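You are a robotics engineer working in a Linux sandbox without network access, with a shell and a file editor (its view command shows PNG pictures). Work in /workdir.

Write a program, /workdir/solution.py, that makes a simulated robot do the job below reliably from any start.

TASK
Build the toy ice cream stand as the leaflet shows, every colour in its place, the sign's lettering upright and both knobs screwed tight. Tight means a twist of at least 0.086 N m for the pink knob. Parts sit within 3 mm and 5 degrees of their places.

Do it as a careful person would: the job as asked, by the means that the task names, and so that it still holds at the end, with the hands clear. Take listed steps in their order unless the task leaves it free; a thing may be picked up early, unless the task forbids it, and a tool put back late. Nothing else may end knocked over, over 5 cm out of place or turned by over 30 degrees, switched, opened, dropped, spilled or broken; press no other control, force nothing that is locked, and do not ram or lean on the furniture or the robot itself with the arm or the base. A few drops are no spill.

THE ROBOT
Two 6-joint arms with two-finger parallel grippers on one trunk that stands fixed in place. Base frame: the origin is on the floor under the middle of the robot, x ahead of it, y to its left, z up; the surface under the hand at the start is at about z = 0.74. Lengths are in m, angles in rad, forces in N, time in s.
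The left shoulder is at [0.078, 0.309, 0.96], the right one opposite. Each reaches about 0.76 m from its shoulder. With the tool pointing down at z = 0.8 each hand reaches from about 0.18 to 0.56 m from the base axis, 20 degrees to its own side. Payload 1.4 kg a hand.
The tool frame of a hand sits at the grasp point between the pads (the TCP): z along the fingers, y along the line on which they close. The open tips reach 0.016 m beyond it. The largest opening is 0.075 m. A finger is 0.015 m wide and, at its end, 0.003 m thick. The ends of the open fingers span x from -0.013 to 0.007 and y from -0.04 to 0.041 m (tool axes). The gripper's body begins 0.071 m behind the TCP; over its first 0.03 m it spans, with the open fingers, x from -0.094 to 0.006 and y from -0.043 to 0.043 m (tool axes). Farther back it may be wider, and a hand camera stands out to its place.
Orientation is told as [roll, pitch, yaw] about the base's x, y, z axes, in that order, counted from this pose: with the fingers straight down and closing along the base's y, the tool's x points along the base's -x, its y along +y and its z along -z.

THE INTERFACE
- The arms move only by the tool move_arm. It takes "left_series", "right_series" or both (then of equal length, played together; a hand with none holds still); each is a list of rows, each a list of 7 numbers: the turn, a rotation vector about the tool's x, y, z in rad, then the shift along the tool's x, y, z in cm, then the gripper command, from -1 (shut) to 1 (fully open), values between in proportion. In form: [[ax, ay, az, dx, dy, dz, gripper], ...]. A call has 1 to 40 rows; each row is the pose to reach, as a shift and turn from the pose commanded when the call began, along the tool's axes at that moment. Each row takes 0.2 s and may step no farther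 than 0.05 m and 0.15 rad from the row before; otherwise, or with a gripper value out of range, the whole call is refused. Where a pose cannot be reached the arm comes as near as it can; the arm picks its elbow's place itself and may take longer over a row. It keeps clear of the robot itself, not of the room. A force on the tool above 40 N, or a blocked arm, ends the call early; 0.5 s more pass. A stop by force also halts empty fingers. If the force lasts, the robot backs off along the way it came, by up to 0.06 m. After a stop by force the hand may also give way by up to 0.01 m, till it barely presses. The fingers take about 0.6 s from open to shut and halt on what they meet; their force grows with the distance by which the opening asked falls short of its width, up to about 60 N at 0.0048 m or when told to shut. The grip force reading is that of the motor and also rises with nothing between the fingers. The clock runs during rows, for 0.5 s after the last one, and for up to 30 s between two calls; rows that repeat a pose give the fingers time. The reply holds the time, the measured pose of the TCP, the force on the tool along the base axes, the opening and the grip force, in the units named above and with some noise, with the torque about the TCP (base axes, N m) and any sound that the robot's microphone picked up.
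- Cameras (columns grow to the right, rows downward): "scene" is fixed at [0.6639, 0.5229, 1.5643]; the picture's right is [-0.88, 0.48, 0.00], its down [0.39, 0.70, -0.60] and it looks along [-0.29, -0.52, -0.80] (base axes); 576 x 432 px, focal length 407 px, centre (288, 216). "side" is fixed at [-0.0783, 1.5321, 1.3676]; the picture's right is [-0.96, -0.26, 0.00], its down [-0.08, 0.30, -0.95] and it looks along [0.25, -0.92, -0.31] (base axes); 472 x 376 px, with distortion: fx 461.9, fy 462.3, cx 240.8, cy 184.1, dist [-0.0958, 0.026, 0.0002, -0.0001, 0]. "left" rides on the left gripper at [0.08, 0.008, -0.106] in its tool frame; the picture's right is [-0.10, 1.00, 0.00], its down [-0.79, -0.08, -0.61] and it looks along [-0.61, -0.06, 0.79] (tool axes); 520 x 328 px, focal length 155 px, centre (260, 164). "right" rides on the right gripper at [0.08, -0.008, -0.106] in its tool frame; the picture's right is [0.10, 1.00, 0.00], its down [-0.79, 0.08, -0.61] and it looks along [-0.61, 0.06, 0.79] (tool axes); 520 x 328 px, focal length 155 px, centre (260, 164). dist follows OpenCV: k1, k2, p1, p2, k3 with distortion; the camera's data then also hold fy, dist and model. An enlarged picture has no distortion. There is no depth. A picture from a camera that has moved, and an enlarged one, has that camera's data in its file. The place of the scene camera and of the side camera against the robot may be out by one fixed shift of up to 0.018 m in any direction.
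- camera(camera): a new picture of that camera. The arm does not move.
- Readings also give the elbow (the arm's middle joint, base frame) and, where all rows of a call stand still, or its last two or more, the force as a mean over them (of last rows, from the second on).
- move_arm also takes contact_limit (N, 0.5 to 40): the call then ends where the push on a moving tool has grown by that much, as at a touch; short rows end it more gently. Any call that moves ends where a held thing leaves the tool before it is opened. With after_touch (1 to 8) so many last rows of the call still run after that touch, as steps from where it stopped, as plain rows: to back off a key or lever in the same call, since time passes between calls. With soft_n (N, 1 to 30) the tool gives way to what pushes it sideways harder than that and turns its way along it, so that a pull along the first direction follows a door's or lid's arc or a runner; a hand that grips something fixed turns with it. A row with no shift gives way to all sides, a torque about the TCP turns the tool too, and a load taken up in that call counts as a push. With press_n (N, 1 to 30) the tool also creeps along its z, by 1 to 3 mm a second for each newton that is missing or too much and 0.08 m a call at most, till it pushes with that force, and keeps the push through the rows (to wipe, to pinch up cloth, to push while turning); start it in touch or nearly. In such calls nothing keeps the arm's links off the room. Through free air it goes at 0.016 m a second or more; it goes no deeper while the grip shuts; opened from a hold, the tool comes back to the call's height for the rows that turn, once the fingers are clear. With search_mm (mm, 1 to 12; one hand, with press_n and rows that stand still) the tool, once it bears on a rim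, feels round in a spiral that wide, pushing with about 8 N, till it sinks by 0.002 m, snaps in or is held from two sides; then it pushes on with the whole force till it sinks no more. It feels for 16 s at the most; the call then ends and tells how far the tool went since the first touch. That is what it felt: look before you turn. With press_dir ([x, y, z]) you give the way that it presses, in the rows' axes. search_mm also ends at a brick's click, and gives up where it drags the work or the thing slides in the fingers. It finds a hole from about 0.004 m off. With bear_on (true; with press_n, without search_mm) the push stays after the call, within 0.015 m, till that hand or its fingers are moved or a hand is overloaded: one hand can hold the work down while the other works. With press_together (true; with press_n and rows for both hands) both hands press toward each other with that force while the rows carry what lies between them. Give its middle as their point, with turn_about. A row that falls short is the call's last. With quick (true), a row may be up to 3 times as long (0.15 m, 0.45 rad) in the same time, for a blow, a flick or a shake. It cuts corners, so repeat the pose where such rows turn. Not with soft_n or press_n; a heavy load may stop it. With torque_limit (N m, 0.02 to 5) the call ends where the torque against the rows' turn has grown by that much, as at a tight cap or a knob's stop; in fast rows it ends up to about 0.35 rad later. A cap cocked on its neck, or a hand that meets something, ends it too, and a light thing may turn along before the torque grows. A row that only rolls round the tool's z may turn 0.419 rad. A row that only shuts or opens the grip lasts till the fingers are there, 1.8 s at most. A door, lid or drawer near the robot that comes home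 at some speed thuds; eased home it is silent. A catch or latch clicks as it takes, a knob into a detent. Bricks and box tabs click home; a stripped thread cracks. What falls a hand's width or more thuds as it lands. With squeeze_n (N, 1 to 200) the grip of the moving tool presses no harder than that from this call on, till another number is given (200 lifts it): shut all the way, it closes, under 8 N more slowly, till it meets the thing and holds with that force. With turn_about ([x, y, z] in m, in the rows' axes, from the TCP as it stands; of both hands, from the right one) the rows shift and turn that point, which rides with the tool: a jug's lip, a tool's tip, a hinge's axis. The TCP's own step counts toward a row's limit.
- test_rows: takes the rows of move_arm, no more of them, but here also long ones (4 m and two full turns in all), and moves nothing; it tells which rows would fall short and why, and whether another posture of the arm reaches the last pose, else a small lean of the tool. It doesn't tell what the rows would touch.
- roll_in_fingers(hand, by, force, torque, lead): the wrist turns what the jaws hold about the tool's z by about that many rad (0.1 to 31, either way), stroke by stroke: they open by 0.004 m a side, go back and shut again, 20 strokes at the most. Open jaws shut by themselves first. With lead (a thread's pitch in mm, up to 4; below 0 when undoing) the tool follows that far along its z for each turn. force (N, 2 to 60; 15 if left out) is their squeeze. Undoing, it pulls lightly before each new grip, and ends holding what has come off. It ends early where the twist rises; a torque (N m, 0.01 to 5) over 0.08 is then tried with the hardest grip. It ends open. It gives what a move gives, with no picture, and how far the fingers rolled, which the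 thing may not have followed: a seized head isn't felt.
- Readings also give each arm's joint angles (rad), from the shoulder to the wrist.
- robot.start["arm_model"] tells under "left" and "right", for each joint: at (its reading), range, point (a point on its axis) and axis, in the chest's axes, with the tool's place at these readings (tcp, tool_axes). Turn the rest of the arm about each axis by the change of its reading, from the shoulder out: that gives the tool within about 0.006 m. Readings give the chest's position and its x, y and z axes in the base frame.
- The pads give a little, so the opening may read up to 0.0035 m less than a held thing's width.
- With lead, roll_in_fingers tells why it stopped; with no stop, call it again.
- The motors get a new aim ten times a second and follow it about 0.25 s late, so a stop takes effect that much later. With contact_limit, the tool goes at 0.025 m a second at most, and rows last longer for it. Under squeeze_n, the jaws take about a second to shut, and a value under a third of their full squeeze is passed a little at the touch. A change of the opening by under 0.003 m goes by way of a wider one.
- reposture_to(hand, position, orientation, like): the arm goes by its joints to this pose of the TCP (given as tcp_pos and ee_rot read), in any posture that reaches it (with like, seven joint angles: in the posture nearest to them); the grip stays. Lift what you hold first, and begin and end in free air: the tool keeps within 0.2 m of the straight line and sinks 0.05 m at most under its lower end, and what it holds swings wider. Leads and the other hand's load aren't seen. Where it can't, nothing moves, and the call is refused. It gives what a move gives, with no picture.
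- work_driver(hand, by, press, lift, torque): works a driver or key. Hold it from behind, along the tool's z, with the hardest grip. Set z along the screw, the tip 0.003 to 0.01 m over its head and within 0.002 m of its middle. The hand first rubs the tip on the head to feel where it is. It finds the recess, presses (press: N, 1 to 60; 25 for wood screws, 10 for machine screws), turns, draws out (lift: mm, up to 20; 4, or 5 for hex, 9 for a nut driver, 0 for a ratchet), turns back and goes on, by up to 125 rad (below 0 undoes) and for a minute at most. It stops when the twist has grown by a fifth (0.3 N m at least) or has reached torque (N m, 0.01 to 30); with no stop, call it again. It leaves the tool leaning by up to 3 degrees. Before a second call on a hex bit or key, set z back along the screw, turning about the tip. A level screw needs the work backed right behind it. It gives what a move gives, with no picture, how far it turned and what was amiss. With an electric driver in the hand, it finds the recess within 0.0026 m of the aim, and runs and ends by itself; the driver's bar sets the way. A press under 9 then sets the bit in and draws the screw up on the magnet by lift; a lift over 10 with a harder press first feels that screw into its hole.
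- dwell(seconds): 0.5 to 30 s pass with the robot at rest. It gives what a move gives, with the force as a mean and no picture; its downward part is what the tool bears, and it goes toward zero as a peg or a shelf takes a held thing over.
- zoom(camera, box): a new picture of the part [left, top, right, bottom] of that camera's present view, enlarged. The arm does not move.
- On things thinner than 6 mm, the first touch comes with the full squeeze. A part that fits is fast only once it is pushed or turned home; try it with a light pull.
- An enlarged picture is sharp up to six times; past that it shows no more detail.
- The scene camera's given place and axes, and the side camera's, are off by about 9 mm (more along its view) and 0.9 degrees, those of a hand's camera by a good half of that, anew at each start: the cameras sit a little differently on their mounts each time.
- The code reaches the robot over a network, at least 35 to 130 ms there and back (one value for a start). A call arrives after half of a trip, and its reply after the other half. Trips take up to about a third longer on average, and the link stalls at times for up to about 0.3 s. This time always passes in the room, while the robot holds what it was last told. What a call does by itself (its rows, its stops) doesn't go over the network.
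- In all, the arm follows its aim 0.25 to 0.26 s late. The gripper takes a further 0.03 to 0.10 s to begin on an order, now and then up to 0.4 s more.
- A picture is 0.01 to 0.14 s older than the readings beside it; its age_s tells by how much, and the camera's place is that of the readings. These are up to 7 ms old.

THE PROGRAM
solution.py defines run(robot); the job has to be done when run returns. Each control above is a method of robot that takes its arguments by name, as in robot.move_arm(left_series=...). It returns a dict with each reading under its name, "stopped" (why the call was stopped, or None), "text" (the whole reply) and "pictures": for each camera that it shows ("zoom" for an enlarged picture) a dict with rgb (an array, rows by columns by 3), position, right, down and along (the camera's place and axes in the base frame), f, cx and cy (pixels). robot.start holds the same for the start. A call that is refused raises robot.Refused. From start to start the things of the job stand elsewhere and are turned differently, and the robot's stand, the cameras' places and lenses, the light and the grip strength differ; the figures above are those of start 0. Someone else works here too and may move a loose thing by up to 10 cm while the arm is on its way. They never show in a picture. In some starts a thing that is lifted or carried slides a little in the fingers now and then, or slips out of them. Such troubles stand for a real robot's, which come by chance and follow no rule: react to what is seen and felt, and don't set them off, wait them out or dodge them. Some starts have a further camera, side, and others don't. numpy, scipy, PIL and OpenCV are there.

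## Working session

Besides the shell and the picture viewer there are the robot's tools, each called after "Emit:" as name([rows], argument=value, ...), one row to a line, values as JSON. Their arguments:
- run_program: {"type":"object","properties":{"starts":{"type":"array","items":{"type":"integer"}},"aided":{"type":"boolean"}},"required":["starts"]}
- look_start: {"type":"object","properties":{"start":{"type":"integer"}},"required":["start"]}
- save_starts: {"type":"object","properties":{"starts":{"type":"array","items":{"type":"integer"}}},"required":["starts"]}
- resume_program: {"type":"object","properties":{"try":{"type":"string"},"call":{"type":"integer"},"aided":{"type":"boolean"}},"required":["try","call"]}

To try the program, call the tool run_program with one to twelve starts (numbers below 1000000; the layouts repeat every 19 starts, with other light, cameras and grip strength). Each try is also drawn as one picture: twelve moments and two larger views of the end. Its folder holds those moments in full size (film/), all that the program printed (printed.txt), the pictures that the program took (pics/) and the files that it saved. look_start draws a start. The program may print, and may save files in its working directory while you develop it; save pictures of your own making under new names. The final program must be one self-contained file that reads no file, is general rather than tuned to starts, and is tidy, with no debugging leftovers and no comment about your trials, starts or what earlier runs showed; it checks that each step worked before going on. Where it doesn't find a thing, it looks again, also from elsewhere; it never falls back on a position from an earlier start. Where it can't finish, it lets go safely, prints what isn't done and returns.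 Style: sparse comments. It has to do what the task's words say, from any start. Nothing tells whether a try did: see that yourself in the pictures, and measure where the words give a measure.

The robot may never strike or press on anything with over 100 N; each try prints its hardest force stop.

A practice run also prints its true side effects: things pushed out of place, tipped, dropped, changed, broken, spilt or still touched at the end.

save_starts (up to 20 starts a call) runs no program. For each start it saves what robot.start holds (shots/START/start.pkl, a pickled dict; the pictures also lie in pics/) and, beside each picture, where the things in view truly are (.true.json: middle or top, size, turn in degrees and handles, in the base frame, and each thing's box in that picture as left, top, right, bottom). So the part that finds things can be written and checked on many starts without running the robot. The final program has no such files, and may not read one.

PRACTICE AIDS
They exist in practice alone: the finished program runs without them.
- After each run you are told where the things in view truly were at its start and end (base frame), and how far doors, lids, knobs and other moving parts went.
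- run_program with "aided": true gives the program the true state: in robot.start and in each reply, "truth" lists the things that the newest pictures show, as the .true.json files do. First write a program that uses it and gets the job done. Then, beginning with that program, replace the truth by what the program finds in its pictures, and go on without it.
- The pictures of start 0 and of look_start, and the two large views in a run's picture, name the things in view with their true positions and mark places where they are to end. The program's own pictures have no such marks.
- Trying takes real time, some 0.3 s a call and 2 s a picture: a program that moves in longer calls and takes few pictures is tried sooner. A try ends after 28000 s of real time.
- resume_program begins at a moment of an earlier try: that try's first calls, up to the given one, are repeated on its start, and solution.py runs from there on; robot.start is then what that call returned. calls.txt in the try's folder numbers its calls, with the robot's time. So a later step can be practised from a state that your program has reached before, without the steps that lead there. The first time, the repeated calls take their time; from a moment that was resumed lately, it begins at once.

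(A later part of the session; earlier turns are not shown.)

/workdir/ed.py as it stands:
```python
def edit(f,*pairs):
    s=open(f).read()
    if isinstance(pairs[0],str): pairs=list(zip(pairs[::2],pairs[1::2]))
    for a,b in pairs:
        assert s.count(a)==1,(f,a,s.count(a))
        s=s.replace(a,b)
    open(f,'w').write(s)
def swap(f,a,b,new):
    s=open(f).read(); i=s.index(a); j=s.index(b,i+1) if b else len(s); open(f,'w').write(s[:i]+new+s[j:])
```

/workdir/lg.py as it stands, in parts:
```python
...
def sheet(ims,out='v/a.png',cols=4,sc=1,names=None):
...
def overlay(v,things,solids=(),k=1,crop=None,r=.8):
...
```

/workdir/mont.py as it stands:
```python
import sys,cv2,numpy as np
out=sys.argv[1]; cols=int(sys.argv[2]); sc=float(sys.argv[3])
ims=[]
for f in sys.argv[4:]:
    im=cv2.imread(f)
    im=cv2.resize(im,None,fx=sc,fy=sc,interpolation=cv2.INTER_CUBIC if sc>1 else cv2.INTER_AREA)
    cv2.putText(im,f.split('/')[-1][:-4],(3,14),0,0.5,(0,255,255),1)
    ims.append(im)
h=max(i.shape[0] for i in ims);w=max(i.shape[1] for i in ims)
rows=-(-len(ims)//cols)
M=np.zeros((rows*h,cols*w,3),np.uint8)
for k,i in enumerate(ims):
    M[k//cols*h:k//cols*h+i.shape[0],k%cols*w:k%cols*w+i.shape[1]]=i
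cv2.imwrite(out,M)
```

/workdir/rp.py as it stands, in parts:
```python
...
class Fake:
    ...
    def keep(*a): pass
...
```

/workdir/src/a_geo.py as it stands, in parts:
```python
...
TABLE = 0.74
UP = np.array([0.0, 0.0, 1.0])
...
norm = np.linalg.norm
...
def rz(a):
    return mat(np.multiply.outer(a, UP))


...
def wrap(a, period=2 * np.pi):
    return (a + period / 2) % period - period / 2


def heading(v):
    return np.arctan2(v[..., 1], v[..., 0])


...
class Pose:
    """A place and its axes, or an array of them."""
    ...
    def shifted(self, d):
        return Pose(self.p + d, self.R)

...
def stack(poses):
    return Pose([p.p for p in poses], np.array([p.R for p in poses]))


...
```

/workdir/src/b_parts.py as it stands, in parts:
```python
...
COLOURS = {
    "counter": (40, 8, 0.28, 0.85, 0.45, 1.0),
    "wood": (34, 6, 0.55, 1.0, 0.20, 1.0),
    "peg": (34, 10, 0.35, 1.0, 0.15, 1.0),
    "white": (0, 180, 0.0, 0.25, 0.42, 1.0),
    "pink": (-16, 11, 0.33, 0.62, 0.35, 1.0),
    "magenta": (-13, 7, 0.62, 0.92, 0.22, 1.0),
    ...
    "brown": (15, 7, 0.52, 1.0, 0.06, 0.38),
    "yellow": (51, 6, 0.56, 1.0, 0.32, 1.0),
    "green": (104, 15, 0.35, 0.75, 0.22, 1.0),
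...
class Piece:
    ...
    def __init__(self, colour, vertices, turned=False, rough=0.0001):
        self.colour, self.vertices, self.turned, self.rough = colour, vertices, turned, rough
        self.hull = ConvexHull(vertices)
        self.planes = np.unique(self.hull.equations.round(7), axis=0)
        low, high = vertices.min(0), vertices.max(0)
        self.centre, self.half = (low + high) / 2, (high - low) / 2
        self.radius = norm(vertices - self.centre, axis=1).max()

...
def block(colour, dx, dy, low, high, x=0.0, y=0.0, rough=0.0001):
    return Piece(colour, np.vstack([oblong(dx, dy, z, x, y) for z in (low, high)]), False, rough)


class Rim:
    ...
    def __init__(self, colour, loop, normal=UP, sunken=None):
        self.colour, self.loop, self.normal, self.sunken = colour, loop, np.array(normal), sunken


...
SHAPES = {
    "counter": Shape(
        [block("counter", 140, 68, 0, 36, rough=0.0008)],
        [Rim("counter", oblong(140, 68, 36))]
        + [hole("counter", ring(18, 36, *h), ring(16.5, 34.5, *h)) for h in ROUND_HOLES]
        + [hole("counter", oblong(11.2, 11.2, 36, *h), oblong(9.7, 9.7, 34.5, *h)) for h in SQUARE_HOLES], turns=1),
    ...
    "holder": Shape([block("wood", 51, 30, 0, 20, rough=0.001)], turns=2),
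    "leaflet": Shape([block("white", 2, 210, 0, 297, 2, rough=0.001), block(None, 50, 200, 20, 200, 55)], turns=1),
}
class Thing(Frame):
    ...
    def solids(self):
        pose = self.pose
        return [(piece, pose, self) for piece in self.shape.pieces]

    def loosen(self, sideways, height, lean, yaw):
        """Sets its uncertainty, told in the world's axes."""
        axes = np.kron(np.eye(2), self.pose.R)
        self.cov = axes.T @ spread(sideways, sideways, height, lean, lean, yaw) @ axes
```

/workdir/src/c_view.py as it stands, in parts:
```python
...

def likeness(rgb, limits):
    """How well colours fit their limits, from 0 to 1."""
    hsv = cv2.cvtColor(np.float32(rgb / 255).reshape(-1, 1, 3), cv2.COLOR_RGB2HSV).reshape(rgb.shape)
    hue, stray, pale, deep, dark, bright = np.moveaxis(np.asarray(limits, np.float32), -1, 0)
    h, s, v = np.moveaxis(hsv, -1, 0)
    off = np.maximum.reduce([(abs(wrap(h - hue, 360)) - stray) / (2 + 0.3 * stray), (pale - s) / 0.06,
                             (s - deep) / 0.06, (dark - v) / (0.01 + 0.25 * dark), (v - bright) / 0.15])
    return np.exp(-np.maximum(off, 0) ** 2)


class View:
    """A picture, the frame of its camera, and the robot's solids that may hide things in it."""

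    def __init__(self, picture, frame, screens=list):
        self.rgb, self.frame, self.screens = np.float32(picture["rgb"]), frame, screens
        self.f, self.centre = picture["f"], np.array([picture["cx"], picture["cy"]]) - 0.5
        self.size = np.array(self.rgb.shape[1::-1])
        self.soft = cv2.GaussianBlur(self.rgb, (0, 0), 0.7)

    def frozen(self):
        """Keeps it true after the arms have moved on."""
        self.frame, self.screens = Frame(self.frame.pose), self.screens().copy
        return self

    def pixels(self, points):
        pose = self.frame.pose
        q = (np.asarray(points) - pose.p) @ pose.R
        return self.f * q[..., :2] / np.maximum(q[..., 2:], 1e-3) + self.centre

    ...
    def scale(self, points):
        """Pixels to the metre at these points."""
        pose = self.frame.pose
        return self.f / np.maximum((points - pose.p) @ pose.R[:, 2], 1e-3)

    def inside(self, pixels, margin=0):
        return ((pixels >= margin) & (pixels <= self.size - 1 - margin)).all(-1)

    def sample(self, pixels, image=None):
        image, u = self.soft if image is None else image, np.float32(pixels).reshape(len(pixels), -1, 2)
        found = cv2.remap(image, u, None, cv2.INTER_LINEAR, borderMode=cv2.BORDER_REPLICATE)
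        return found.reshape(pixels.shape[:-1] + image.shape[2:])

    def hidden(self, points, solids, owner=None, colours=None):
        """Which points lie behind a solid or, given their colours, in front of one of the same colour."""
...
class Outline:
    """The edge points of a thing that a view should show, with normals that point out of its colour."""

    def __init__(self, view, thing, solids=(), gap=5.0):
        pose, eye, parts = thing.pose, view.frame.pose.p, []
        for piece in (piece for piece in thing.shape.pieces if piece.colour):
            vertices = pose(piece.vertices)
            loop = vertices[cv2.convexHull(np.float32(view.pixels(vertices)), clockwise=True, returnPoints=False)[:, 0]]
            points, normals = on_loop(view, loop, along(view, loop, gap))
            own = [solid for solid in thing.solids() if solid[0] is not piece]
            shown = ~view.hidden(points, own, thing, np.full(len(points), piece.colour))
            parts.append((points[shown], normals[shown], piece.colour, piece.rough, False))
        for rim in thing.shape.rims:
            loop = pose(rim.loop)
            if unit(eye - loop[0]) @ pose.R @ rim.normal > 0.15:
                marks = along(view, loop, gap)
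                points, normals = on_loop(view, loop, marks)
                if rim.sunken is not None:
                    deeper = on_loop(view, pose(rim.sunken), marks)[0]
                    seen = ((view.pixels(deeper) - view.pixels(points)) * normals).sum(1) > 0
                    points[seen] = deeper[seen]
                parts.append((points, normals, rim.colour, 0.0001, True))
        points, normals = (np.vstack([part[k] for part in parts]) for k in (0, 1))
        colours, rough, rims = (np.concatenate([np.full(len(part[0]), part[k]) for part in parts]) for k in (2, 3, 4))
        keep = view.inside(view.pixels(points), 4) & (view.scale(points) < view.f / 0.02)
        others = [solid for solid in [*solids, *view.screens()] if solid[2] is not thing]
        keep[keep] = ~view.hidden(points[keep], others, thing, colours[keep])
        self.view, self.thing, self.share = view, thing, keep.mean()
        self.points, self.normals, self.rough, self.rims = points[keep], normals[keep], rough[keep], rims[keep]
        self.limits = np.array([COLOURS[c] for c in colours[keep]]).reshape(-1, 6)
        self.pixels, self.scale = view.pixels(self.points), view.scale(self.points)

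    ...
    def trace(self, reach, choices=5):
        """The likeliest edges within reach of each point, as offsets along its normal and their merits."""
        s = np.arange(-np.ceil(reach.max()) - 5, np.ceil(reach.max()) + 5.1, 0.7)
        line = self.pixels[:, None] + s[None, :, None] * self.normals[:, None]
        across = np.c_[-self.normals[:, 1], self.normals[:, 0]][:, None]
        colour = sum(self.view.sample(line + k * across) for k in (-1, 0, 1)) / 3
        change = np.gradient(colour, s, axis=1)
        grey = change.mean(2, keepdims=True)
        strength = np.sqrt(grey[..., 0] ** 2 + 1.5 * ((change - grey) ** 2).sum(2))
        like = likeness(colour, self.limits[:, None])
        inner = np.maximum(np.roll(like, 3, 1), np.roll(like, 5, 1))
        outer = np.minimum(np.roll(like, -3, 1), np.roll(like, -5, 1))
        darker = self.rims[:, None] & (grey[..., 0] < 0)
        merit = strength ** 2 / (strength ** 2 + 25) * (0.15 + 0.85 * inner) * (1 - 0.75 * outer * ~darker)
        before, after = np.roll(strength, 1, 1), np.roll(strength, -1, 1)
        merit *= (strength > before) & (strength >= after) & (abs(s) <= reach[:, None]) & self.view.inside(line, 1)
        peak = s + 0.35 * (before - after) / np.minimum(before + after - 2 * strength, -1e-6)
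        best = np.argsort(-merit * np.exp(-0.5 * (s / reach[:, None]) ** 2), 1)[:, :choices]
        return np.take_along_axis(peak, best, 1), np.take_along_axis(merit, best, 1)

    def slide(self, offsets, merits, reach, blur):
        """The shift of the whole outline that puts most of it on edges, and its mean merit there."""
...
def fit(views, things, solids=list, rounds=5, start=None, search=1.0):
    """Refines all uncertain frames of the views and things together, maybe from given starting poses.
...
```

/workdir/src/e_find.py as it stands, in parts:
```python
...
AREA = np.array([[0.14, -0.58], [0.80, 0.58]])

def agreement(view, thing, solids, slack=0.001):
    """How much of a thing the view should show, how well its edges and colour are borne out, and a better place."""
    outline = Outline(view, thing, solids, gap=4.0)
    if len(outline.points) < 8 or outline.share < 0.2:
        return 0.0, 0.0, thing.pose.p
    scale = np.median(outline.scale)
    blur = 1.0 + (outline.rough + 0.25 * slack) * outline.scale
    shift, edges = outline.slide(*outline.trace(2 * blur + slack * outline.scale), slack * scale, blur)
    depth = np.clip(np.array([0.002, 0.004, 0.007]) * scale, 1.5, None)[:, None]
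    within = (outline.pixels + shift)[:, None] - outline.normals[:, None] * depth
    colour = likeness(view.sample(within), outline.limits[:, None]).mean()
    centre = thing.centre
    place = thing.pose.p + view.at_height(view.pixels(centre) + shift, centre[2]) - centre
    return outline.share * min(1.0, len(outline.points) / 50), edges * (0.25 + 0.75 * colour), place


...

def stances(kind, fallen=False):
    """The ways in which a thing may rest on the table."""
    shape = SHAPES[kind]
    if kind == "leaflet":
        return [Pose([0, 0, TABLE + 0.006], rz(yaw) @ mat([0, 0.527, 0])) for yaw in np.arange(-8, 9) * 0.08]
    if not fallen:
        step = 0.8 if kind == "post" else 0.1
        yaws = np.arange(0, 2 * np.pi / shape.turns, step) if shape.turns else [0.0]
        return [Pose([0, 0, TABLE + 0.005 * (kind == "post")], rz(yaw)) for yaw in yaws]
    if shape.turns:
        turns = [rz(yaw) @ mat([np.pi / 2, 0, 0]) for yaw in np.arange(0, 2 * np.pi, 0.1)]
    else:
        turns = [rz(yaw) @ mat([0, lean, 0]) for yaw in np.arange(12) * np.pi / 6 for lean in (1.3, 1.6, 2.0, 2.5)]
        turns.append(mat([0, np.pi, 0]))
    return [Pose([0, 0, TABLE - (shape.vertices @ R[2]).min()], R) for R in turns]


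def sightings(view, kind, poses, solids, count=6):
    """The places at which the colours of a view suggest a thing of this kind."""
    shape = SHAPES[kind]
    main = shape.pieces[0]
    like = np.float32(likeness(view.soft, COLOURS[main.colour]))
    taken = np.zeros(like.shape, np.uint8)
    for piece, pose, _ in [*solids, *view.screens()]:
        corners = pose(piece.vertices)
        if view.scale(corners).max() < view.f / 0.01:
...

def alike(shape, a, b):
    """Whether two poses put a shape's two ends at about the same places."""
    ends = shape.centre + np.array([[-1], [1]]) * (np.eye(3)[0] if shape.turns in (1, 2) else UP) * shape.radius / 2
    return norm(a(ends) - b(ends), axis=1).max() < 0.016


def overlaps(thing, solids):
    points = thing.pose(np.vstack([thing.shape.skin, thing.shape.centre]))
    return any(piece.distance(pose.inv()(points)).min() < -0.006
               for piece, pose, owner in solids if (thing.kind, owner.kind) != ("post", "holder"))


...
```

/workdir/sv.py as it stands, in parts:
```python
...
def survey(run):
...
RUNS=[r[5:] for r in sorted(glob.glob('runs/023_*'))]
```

```bash
cd /workdir && python3 - <<'E'
from ed import *
swap('src/c_view.py','def likeness(','class View:','''def to_hsv(rgb):
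    return cv2.cvtColor(np.float32(rgb / 255).reshape(-1, 1, 3), cv2.COLOR_RGB2HSV).reshape(rgb.shape)


def likeness(hsv, limits):
    """How well colours fit their limits, from 0 to 1."""
    hue, stray, pale, deep, dark, bright = np.moveaxis(np.asarray(limits, np.float32), -1, 0)
    h, s, v = np.moveaxis(hsv, -1, 0)
    off = np.maximum.reduce([(abs(wrap(h - hue, 360)) - stray) / (2 + 0.3 * stray), (pale - s) / 0.06,
                             (s - deep) / 0.06, (dark - v) / (0.01 + 0.25 * dark), (v - bright) / 0.15])
    return np.exp(-np.maximum(off, 0) ** 2)


def as_deep(outer, inner):
    """Near 0 where the outer colour is clearly paler than the inner one, as the table is beside a cone."""
    return np.clip(1.25 - (inner[..., 1] - outer[..., 1]) / 0.08, 0, 1)


''')
edit('src/c_view.py','''        like = likeness(colour, self.limits[:, None])
        inner = np.maximum(np.roll(like, 3, 1), np.roll(like, 5, 1))
        outer = np.minimum(np.roll(like, -3, 1), np.roll(like, -5, 1))
        darker = self.rims[:, None] & (grey[..., 0] < 0)
        merit = strength ** 2 / (strength ** 2 + 25) * (0.15 + 0.85 * inner) * (1 - 0.75 * outer * ~darker)
''','''        hsv = to_hsv(colour)
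        like = likeness(hsv, self.limits[:, None])
        inner = np.maximum(np.roll(like, 3, 1), np.roll(like, 5, 1))
        outer = np.minimum(np.roll(like, -3, 1), np.roll(like, -5, 1)) * as_deep(np.roll(hsv, -4, 1), np.roll(hsv, 4, 1))
        darker = self.rims[:, None] & (grey[..., 0] < 0)
        merit = strength ** 2 / (strength ** 2 + 4 + 30 * hsv[..., 2]) * (0.15 + 0.85 * inner) * (1 - 0.75 * outer * ~darker)
''','''    def __init__(self, view, thing, solids=(), gap=5.0):''','''    def __init__(self, view, thing, solids=(), gap=5.0, whole=False):''',
'''        keep = view.inside(view.pixels(points), 4) & (view.scale(points) < view.f / 0.02)
        others = [solid for solid in [*solids, *view.screens()] if solid[2] is not thing]
        keep[keep] = ~view.hidden(points[keep], others, thing, colours[keep])
''','''        keep = (whole | view.inside(view.pixels(points), 4)) & (view.scale(points) < view.f / 0.02)
        others = [solid for solid in [*solids, *view.screens()] if solid[2] is not thing and not whole]
        keep[keep] = ~view.hidden(points[keep], others, thing, colours[keep])
''')
edit('src/b_parts.py','"wood": (34, 6, 0.55, 1.0, 0.20, 1.0)','"wood": (33, 8, 0.54, 1.0, 0.15, 1.0)')
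edit('src/e_find.py','likeness(view.sample(within), outline','likeness(to_hsv(view.sample(within)), outline')
swap('src/e_find.py','def sightings(','def alike(','''def borders(view, thing, shifts):
    """How well the colours on both sides of a thing's outline fit it, for each shift of the thing."""
    outline = Outline(view, thing, gap=2.0, whole=True)
    k = np.linspace(0, len(outline.points) - 1, 28).astype(int)
    u = view.pixels(outline.points[k] + shifts[:, None])
    step = outline.normals[k] * np.clip(0.005 * outline.scale[k], 1.8, None)[:, None]
    inner, outer = to_hsv(view.sample(u - step)), to_hsv(view.sample(u + step))
    limits = outline.limits[k]
    return (likeness(inner, limits) * (1 - likeness(outer, limits) * as_deep(outer, inner)) * view.inside(u)).mean(1)


def sightings(views, kind, poses, solids):
    """The places at which the colours of the views suggest a thing of this kind, the likeliest first."""
    shape = SHAPES[kind]
    main = shape.pieces[0]
    gap = 0.012 if kind == "leaflet" else 0.006
    grid = np.stack(np.meshgrid(*[np.arange(*span, gap) for span in AREA.T], [0.0]), -1).reshape(-1, 3)
    patches = np.round(grid[:, :2] / (0.15 + shape.radius)) @ [1, 100]
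    total, seen = np.zeros((2, len(poses), len(grid)))
    for view in views:
        like = np.float32(likeness(to_hsv(view.soft), COLOURS[main.colour]))
        like = cv2.blur(like, (5, 5))
        for k, pose in enumerate(poses):
            u = view.pixels(grid + pose(main.centre) * UP)
            shown = view.inside(u)
            seen[k] += shown
            shown[shown] = like[tuple(np.int32(u[shown].T[::-1] + 0.5))] > 0.25
            for patch in np.unique(patches[shown]):
                cells = np.flatnonzero(shown & (patches == patch))
                middle = grid[cells].mean(0)
                thing = Thing(kind, pose.shifted(middle - pose.R @ main.centre * [1, 1, 0]))
                total[k, cells] += borders(view, thing, grid[cells] - middle)
    score, chosen = total / (seen + 1), []
    for k, cell in zip(*np.unravel_index(np.argsort(-score, None)[:3000], score.shape)):
        thing = Thing(kind, poses[k].shifted(grid[cell] - poses[k].R @ main.centre * [1, 1, 0]))
        if score[k, cell] > 0.03 and not any(alike(shape, thing.pose, other) for other in chosen):
            chosen.append(thing.pose)
            if not overlaps(thing, solids()):
                thing.s1 = score[k, cell]  #dbg
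                yield thing


''')
E
cat > e16.py <<'E'
from sv import *
from multiprocessing import Pool
ORDER=[('leaflet',1),('sign',1),('post',2)]+[(k,1) for k in 'blue purple green pink yellow brown cherry toffee'.split()]+[('knob',2),('cone',3),('swirl',1)]
def one(r):
    vs,T,C=survey(r); t0=time.time(); known=[C]; out=r[9:]+':'
    if 'noside' in sys.argv: vs=[v for v in vs if v.cam!='side']
    if 'fixed' in sys.argv: vs=[v for v in vs if v.cam in('side','scene')]
    full=[v for v in vs if v.name=='full']
    for kind,cnt in ORDER:
        t1=time.time(); got=[]
        for t in islice(sightings(full,kind,stances(kind),lambda:[s for t in known for s in t.solids()]),cnt+1):
            got.append(t)
            if len(got)<=cnt: known.append(t)
        err=lambda t:min([norm(t.pose.p-x.pose.p)*1000 for x in T if x.kind==kind] or [0])
        out+=' %s:'%kind[:3]+','.join('%.0f'%(100*t.s1)+('(%.0f)'%err(t) if err(t)>7 else '') for t in got[:cnt])+('/%.0f'%(100*got[cnt].s1) if len(got)>cnt else '')+'!'*(cnt-len(got))+('[%.0fs]'%(time.time()-t1) if time.time()-t1>2 else '')
    vs[0].screens=list
    return out+' %.0fs'%(time.time()-t0), overlay(vs[0],known,r=.6)
if __name__=='__main__':
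    cv2.setNumThreads(1); ims=[]
    for o,im in Pool(2).imap(one,[r for r in RUNS if r[9:] in sys.argv or 'all' in sys.argv]): print(o,flush=True); ims.append(im)
    sheet(ims,'v/a.png',cols=3)
E
export OMP_NUM_THREADS=1 OPENBLAS_NUM_THREADS=1; timeout 570 python3 e16.py all
```

```text
20: lea:24/11[5s] sig:35(19)/20[19s] pos:40,35(8)/23 blu:47/9 pur:38 gre:31 pin:49/14 yel:47/11 bro:56/14 che:66/14 tof:55/31 kno:33,25/9 con:50,48(7),39/32[2s] swi:71/42 31s
21: lea:25/12[4s] sig:36/15[19s] pos:43,36(9)/28 blu:32/5 pur:34 gre:46/12 pin:48/16 yel:41/8 bro:62/22 che:30/24 tof:82/46 kno:44,37/6 con:57,44,42/37[3s] swi:51/44 29s
22: lea:25/10[5s] sig:31(7)/19[21s] pos:50,47/39 blu:48/5 pur:58/5 gre:58/5 pin:55/17 yel:66/7 bro:56/32 che:51/9 tof:57/43 kno:61,49/11 con:62(7),52,52/32 swi:71/33 32s
23: lea:24/9[7s] sig:37(48)/25[20s] pos:40,39/23 blu:56/9 pur:53 gre:52 pin:61/22 yel:62/8 bro:51/15 che:61/13 tof:67/27 kno:67,62/25 con:68(8),56,55(10)/47 swi:71/42 33s
24: lea:14/8[7s] sig:41/17[23s] pos:21(9),19(10)/16 blu:40/5 pur:40 gre:41/7 pin:42/24 yel:37/11 bro:64/47 che:52/19 tof:81/54 kno:42,28/6 con:65,63,43/36[3s] swi:46/37 37s
27: lea:21/9[5s] sig:36/22[20s] pos:48,42/27 blu:47 pur:55/7 gre:64/4 pin:62/12 yel:56/11 bro:55/24 che:65/18 tof:44/22 kno:68,34/15 con:63,56(9),49/33[2s] swi:58/43 31s
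28: lea:11/9[5s] sig:21/19[19s] pos:48,43/26 blu:57/11 pur:46 gre:48 pin:58/17 yel:49/14 bro:39/35 che:42/18 tof:53/31 kno:65,62/12 con:58,56,47(11)/45[2s] swi:79/37 30s
29: lea:30/11[5s] sig:44/16[19s] pos:43,42/25 blu:58/5 pur:61/6 gre:61/3 pin:71/13 yel:68/12 bro:53/22 che:64/6 tof:78/41 kno:58,58/18 con:68,64,55(10)/48[2s] swi:79/47 30s
30: lea:25/7[12s] sig:46/22[15s] pos:50,39/31 blu:34/5 pur:60 gre:63/4 pin:47/22 yel:58/7 bro:59/15 che:52/11 tof:52/34 kno:53,52/8 con:58,55,51/37[3s] swi:71/44 34s
32: lea:30/7[37s] sig:33/25[20s] pos:50,49/24 blu:46/4 pur:58/6 gre:38/4 pin:60/16 yel:62/4 bro:33(10)/17 che:65 tof:64/20 kno:54,45/11 con:58,58,52/33 swi:75/34 62s
33: lea:5/4[3s] sig:35/14[12s] pos:41,28/22 blu:41/4 pur:31 gre:33/4 pin:38/12 yel:11/6 bro:59/44 che:44/44 tof:75/39 kno:42,29/16 con:55(9),41,37(294)/34 swi:36/29 20s
34: lea:30/11[4s] sig:41/18[18s] pos:38,33/24 blu:54/4 pur:50 gre:51/7 pin:42/17 yel:59/10 bro:61/32 che:61/7 tof:68/42 kno:56,45/10 con:62,59,39(7)/36 swi:79/46 27s
```

```bash
cd /workdir && sed -n '/^def alike/,$p' src/e_find.py | head -20 && python3 mont.py v/a.png 2 1 runs/023_start33/film/$(ls runs/023_start33/film | tail -3 | head -1) runs/023_start28/film/$(ls runs/023_start28/film | tail -3 | head -1); ls runs/023_start33/film
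```

```text
def alike(shape, a, b):
    """Whether two poses put a shape's two ends at about the same places."""
    ends = shape.centre + np.array([[-1], [1]]) * (np.eye(3)[0] if shape.turns in (1, 2) else UP) * shape.radius / 2
    return norm(a(ends) - b(ends), axis=1).max() < 0.016


def overlaps(thing, solids):
    points = thing.pose(np.vstack([thing.shape.skin, thing.shape.centre]))
    return any(piece.distance(pose.inv()(points)).min() < -0.006
               for piece, pose, owner in solids if (thing.kind, owner.kind) != ("post", "holder"))


def find(views, kind, solids, fallen=False):
    """Things of a kind that the views show, with their scores, the best first."""
    poses, rated = stances(kind, fallen), []
    large = SHAPES[kind].radius > 0.1
    for view in views:
        for pose in sightings(view, kind, poses, solids, 14 if fallen or large else 7):
            thing = Thing(kind, pose)
            weight, score, place = agreement(view, thing, solids, 0.02 if large else 0.008)
00_0s.png
01_6s.png
02_6s.png
03_11s.png
04_17s.png
05_17s.png
06_23s.png
07_23s.png
08_29s.png
09_35s.png
10_35s.png
11_38s.png
```

View /workdir/v/a.png

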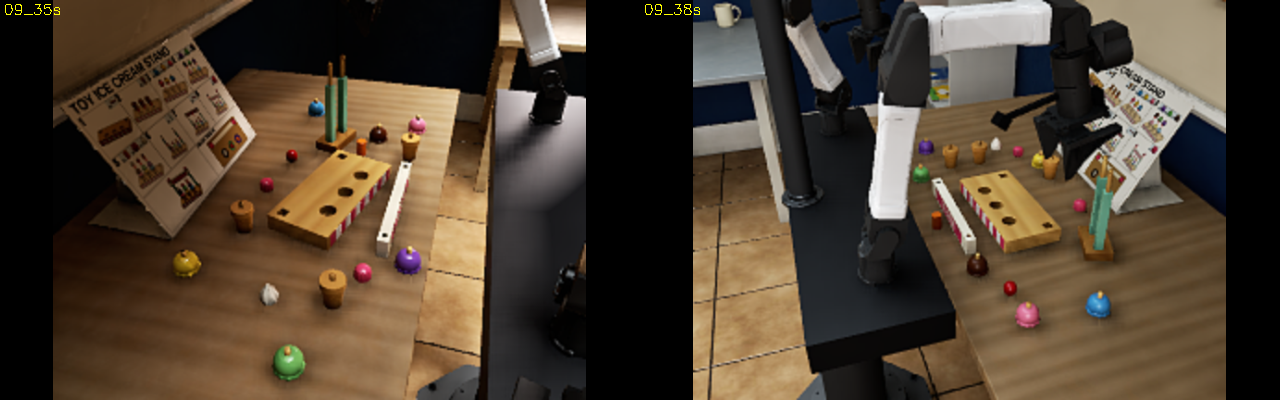

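```bash
cd /workdir && python3 - <<'E'
from ed import *
edit('src/b_parts.py','''    "pink": (-16''','''    "paper": (0, 180, 0.0, 0.34, 0.28, 1.0),
    "pink": (-16''','block("white", 2, 210, 0, 297, 2, rough=0.001)','block("paper", 2, 210, 0, 297, 2, rough=0.001)','"yellow": (51, 6, 0.56, 1.0, 0.32, 1.0)','"yellow": (50, 7, 0.56, 1.0, 0.28, 1.0)')
swap('src/e_find.py','def agreement(','def stances(','''def agreement(view, thing, solids, slack=0.002):
    """How much of a thing the view should show, and how well its edges and colour are borne out."""
    outline = Outline(view, thing, solids, gap=4.0)
    if len(outline.points) < 8 or outline.share < 0.2:
        return 0.0, 0.0
    scale = np.median(outline.scale)
    blur = 1.0 + (outline.rough + 0.0003) * outline.scale
    shift, edges = outline.slide(*outline.trace(2 * blur + slack * outline.scale), slack * scale, blur)
    depth = np.clip(np.array([0.002, 0.004, 0.007]) * scale, 1.5, None)[:, None]
    within = (outline.pixels + shift)[:, None] - outline.normals[:, None] * depth
    colour = likeness(to_hsv(view.sample(within)), outline.limits[:, None]).mean()
    return outline.share * min(1.0, len(outline.points) / 50), edges * (0.25 + 0.75 * colour)


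def belief(views, thing, solids):
    """The weight of the evidence on a thing, and how well it bears the thing out."""
    weight, score = np.array([(0, 0)] + [agreement(view, thing, solids) for view in views]).T
    return weight.sum(), weight @ score / max(weight.sum(), 1e-6)


def clearest(albums, thing):
    """From each album, which is a whole picture and its enlargements, the view that shows a thing best."""
    points = thing.pose(thing.shape.skin)

    def merit(view):
        return view.inside(view.pixels(points)).mean() ** 3 * view.f

    return [view for view in (max(album, key=merit) for album in albums) if merit(view)]


''')
swap('src/e_find.py','def sightings(','def alike(','''def sightings(views, kind, poses, solids):
    """The places at which the colours of the views suggest a thing of this kind, the likeliest first."""
    shape = SHAPES[kind]
    main = shape.pieces[0]
    axis = np.diag(main.half)[main.half.argmax()] * 0.7 * (main.half.max() > 0.05)
    grid = np.stack(np.meshgrid(*[np.arange(*span, 0.006) for span in AREA.T], [0.0]), -1)
    grid = (grid[::2, 64::2] if kind == "leaflet" else grid).reshape(-1, 3)
    patches = np.round(grid[:, :2] / (0.15 + shape.radius)) @ [1, 100]
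    total, seen = np.zeros((2, len(poses), len(grid)))
    poses = [pose.shifted(-pose.R @ main.centre * [1, 1, 0]) for pose in poses]
    for view in views:
        like = cv2.blur(np.float32(likeness(to_hsv(view.soft), COLOURS[main.colour])), (3, 3))
        like = cv2.dilate(like, np.ones((5, 5))) > 0.5
        for k, pose in enumerate(poses):
            shown = view.inside(view.pixels(grid + pose(main.centre)))
            seen[k] += shown
            for point in pose(main.centre + np.outer([0, 1, -1], axis)):
                u = np.clip(view.pixels(grid[shown] + point), 0, view.size - 1)
                shown[shown] = like[tuple(np.int32(u.T[::-1]))]
            for patch in np.unique(patches[shown]):
                cells = np.flatnonzero(shown & (patches == patch))
                middle = grid[cells].mean(0)
                total[k, cells] += borders(view, Thing(kind, pose.shifted(middle)), grid[cells] - middle)
    score, chosen = total / (seen + 1), []
    for k, cell in zip(*np.unravel_index(np.argsort(-score, None)[:3000], score.shape)):
        thing = Thing(kind, poses[k].shifted(grid[cell]))
        if score[k, cell] > 0.02 and not any(alike(shape, thing.pose, other) for other in chosen):
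            chosen.append(thing.pose)
            if not overlaps(thing, solids):
                yield thing


''')
swap('src/e_find.py','def find(',None,'''def refit(views, thing, solids, fallen=False):
    """Fits a thing that rests on the table to the views, and returns how well they bear it out."""
    large, post = thing.shape.radius > 0.1, thing.kind == "post"
    thing.loosen(0.01 if large and not post else 0.004, 0.003 if fallen or post else 0.0005,
                 0.15 if fallen else 0.02 if post else 0.002, 0.5 if post else 0.2 if fallen else 0.05)
    fit(views, [thing], lambda: solids, rounds=4)
    weight, score = belief(views, thing, solids)
    return score * weight / (weight + 0.3) * (not overlaps(thing, solids))


def find(albums, kind, solids, fallen=False, doubted=()):
    """The likeliest thing of a kind that the pictures show, and its score."""
    best = (0.0, None)
    for thing in islice(sightings([album[0] for album in albums], kind, stances(kind, fallen), solids), 6 + 6 * fallen):
        score = refit(clearest(albums, thing), thing, solids, fallen)
        score *= 0.7 ** sum(other.kind == kind and alike(thing.shape, thing.pose, other.pose) for other in doubted)
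        best = max(best, (score, thing), key=lambda found: found[0])
        if best[0] > 0.45:
            break
    return best
''')
edit('src/c_view.py','''    def frozen(self):
        """Keeps it true after the arms have moved on."""''','''    def frozen(self):
        """Keeps it true after the arms have moved on."""''')
edit('sv.py','RUNS=','''def albums(vs):
    out=[]
    for v in vs:
        if v.name=='full': out.append([])
        out[-1].append(v)
    return out
RUNS=''')
E
cat > e16.py <<'E'
from sv import *
from multiprocessing import Pool
ORDER=[('leaflet',1),('sign',1),('post',2)]+[(k,1) for k in 'blue purple green pink yellow brown cherry toffee'.split()]+[('knob',2),('cone',3),('swirl',1)]
def one(r):
    vs,T,C=survey(r); t0=time.time(); known=[C]; out=r[9:]+':'
    if 'noside' in sys.argv: vs=[v for v in vs if v.cam!='side']
    if 'fixed' in sys.argv: vs=[v for v in vs if v.cam in('side','scene')]
    A=albums(vs); S=lambda:[s for t in known for s in t.solids()]
    for kind,cnt in ORDER:
        t1=time.time(); o=[]
        err=lambda t:min([norm(t.pose.p-x.pose.p)*1000 for x in T if x.kind==kind] or [0])
        for i in range(cnt+('false' in sys.argv)):
            s,t=find(A,kind,S())
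            o.append(('/' if i==cnt else ',' if i else '')+'%.0f'%(100*s)+('(%.0f)'%err(t) if t and i<cnt and err(t)>3 else ''))
            if t and i<cnt: known.append(t)
            if kind=='leaflet' and t and not i: o.append('<%.2f %.2f %.2f>'%(*t.pose.p[:2],t.pose.yaw))
        if kind=='post':
            a,b=known[-2:]; known.append(Thing('holder', Pose([*(a.pose.p + b.pose.p)[:2] / 2, TABLE], rz(heading(b.pose.p - a.pose.p)))))
        out+=' %s:'%kind[:3]+''.join(o)+('[%.0fs]'%(time.time()-t1) if time.time()-t1>6 else '')
    vs[0].screens=list
    return out+' %.0fs'%(time.time()-t0), overlay(vs[0],known,r=.6)
if __name__=='__main__':
    cv2.setNumThreads(1); ims=[]
    for o,im in Pool(2).imap(one,[r for r in RUNS if r[9:] in sys.argv or 'all' in sys.argv]): print(o,flush=True); ims.append(im)
    sheet(ims,'v/a.png',cols=3)
E
export OMP_NUM_THREADS=1 OPENBLAS_NUM_THREADS=1; timeout 575 python3 e16.py all false
```

```text
20: lea:65<0.69 0.02 0.03>/8[19s] sig:45/17[27s] pos:42,38/7[13s] blu:68/3[6s] pur:52/0 gre:47/1[6s] pin:55(4)/7[6s] yel:58/12[9s] bro:56/5[7s] che:68(3)/14 tof:43/16[8s] kno:54,50/1[6s] con:58,45(3),38/9[34s] swi:52/0 154s
21: lea:64<0.70 -0.05 -0.02>/9[7s] sig:48/15[21s] pos:40,39/17[12s] blu:57/2 pur:57/2 gre:60/1[6s] pin:56/5 yel:62/3[12s] bro:59/9[6s] che:56/22 tof:73/20[7s] kno:51,58/1[6s] con:56,54,48/16[28s] swi:30/10[7s] 131s
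22: lea:55<0.62 0.03 0.00>/6[12s] sig:44/8[50s] pos:44,29/14[14s] blu:59/1 pur:60/2 gre:57/2 pin:59/5 yel:64/2[7s] bro:54/8[7s] che:63/5 tof:52/12 kno:62,66/3[7s] con:60,50,55/7[23s] swi:62/28[7s] 155s
23: lea:59<0.68 0.04 -0.01>/6[31s] sig:49/11[33s] pos:46,37/14[8s] blu:66/1 pur:69/1 gre:67/0 pin:65/5[6s] yel:70/2[12s] bro:54/8[9s] che:54/8 tof:74/11 kno:67,58/5 con:62,63,49/14[20s] swi:64/2 152s
24: lea:75<0.73 0.01 -0.03>/7[11s] sig:37/6[37s] pos:35,34/4[12s] blu:57/2[6s] pur:50/2 gre:53/2[7s] pin:62/8 yel:45/6[9s] bro:63/8[7s] che:59/12 tof:66/16[6s] kno:49,54/1 con:53,47,38/12[26s] swi:22/7[7s] 150s
27: lea:69<0.69 0.10 -0.06>/5[14s] sig:36/0[33s] pos:51,55/7[8s] blu:70/2 pur:68/2 gre:67/4 pin:59/4 yel:72/3[9s] bro:56/8[7s] che:58/11 tof:68/11 kno:61,53/2 con:62,69,65/9[20s] swi:52/13 127s
28: lea:13<0.73 0.08 -0.40>/6[12s] sig:37/0[20s] pos:49,51/34[7s] blu:57/2 pur:56/0 gre:63/2 pin:48/8[7s] yel:57/4[9s] bro:62/15[8s] che:42/7[10s] tof:45/12[9s] kno:54,58/3[7s] con:54,48,53/13[25s] swi:58/28[6s] 135s
```

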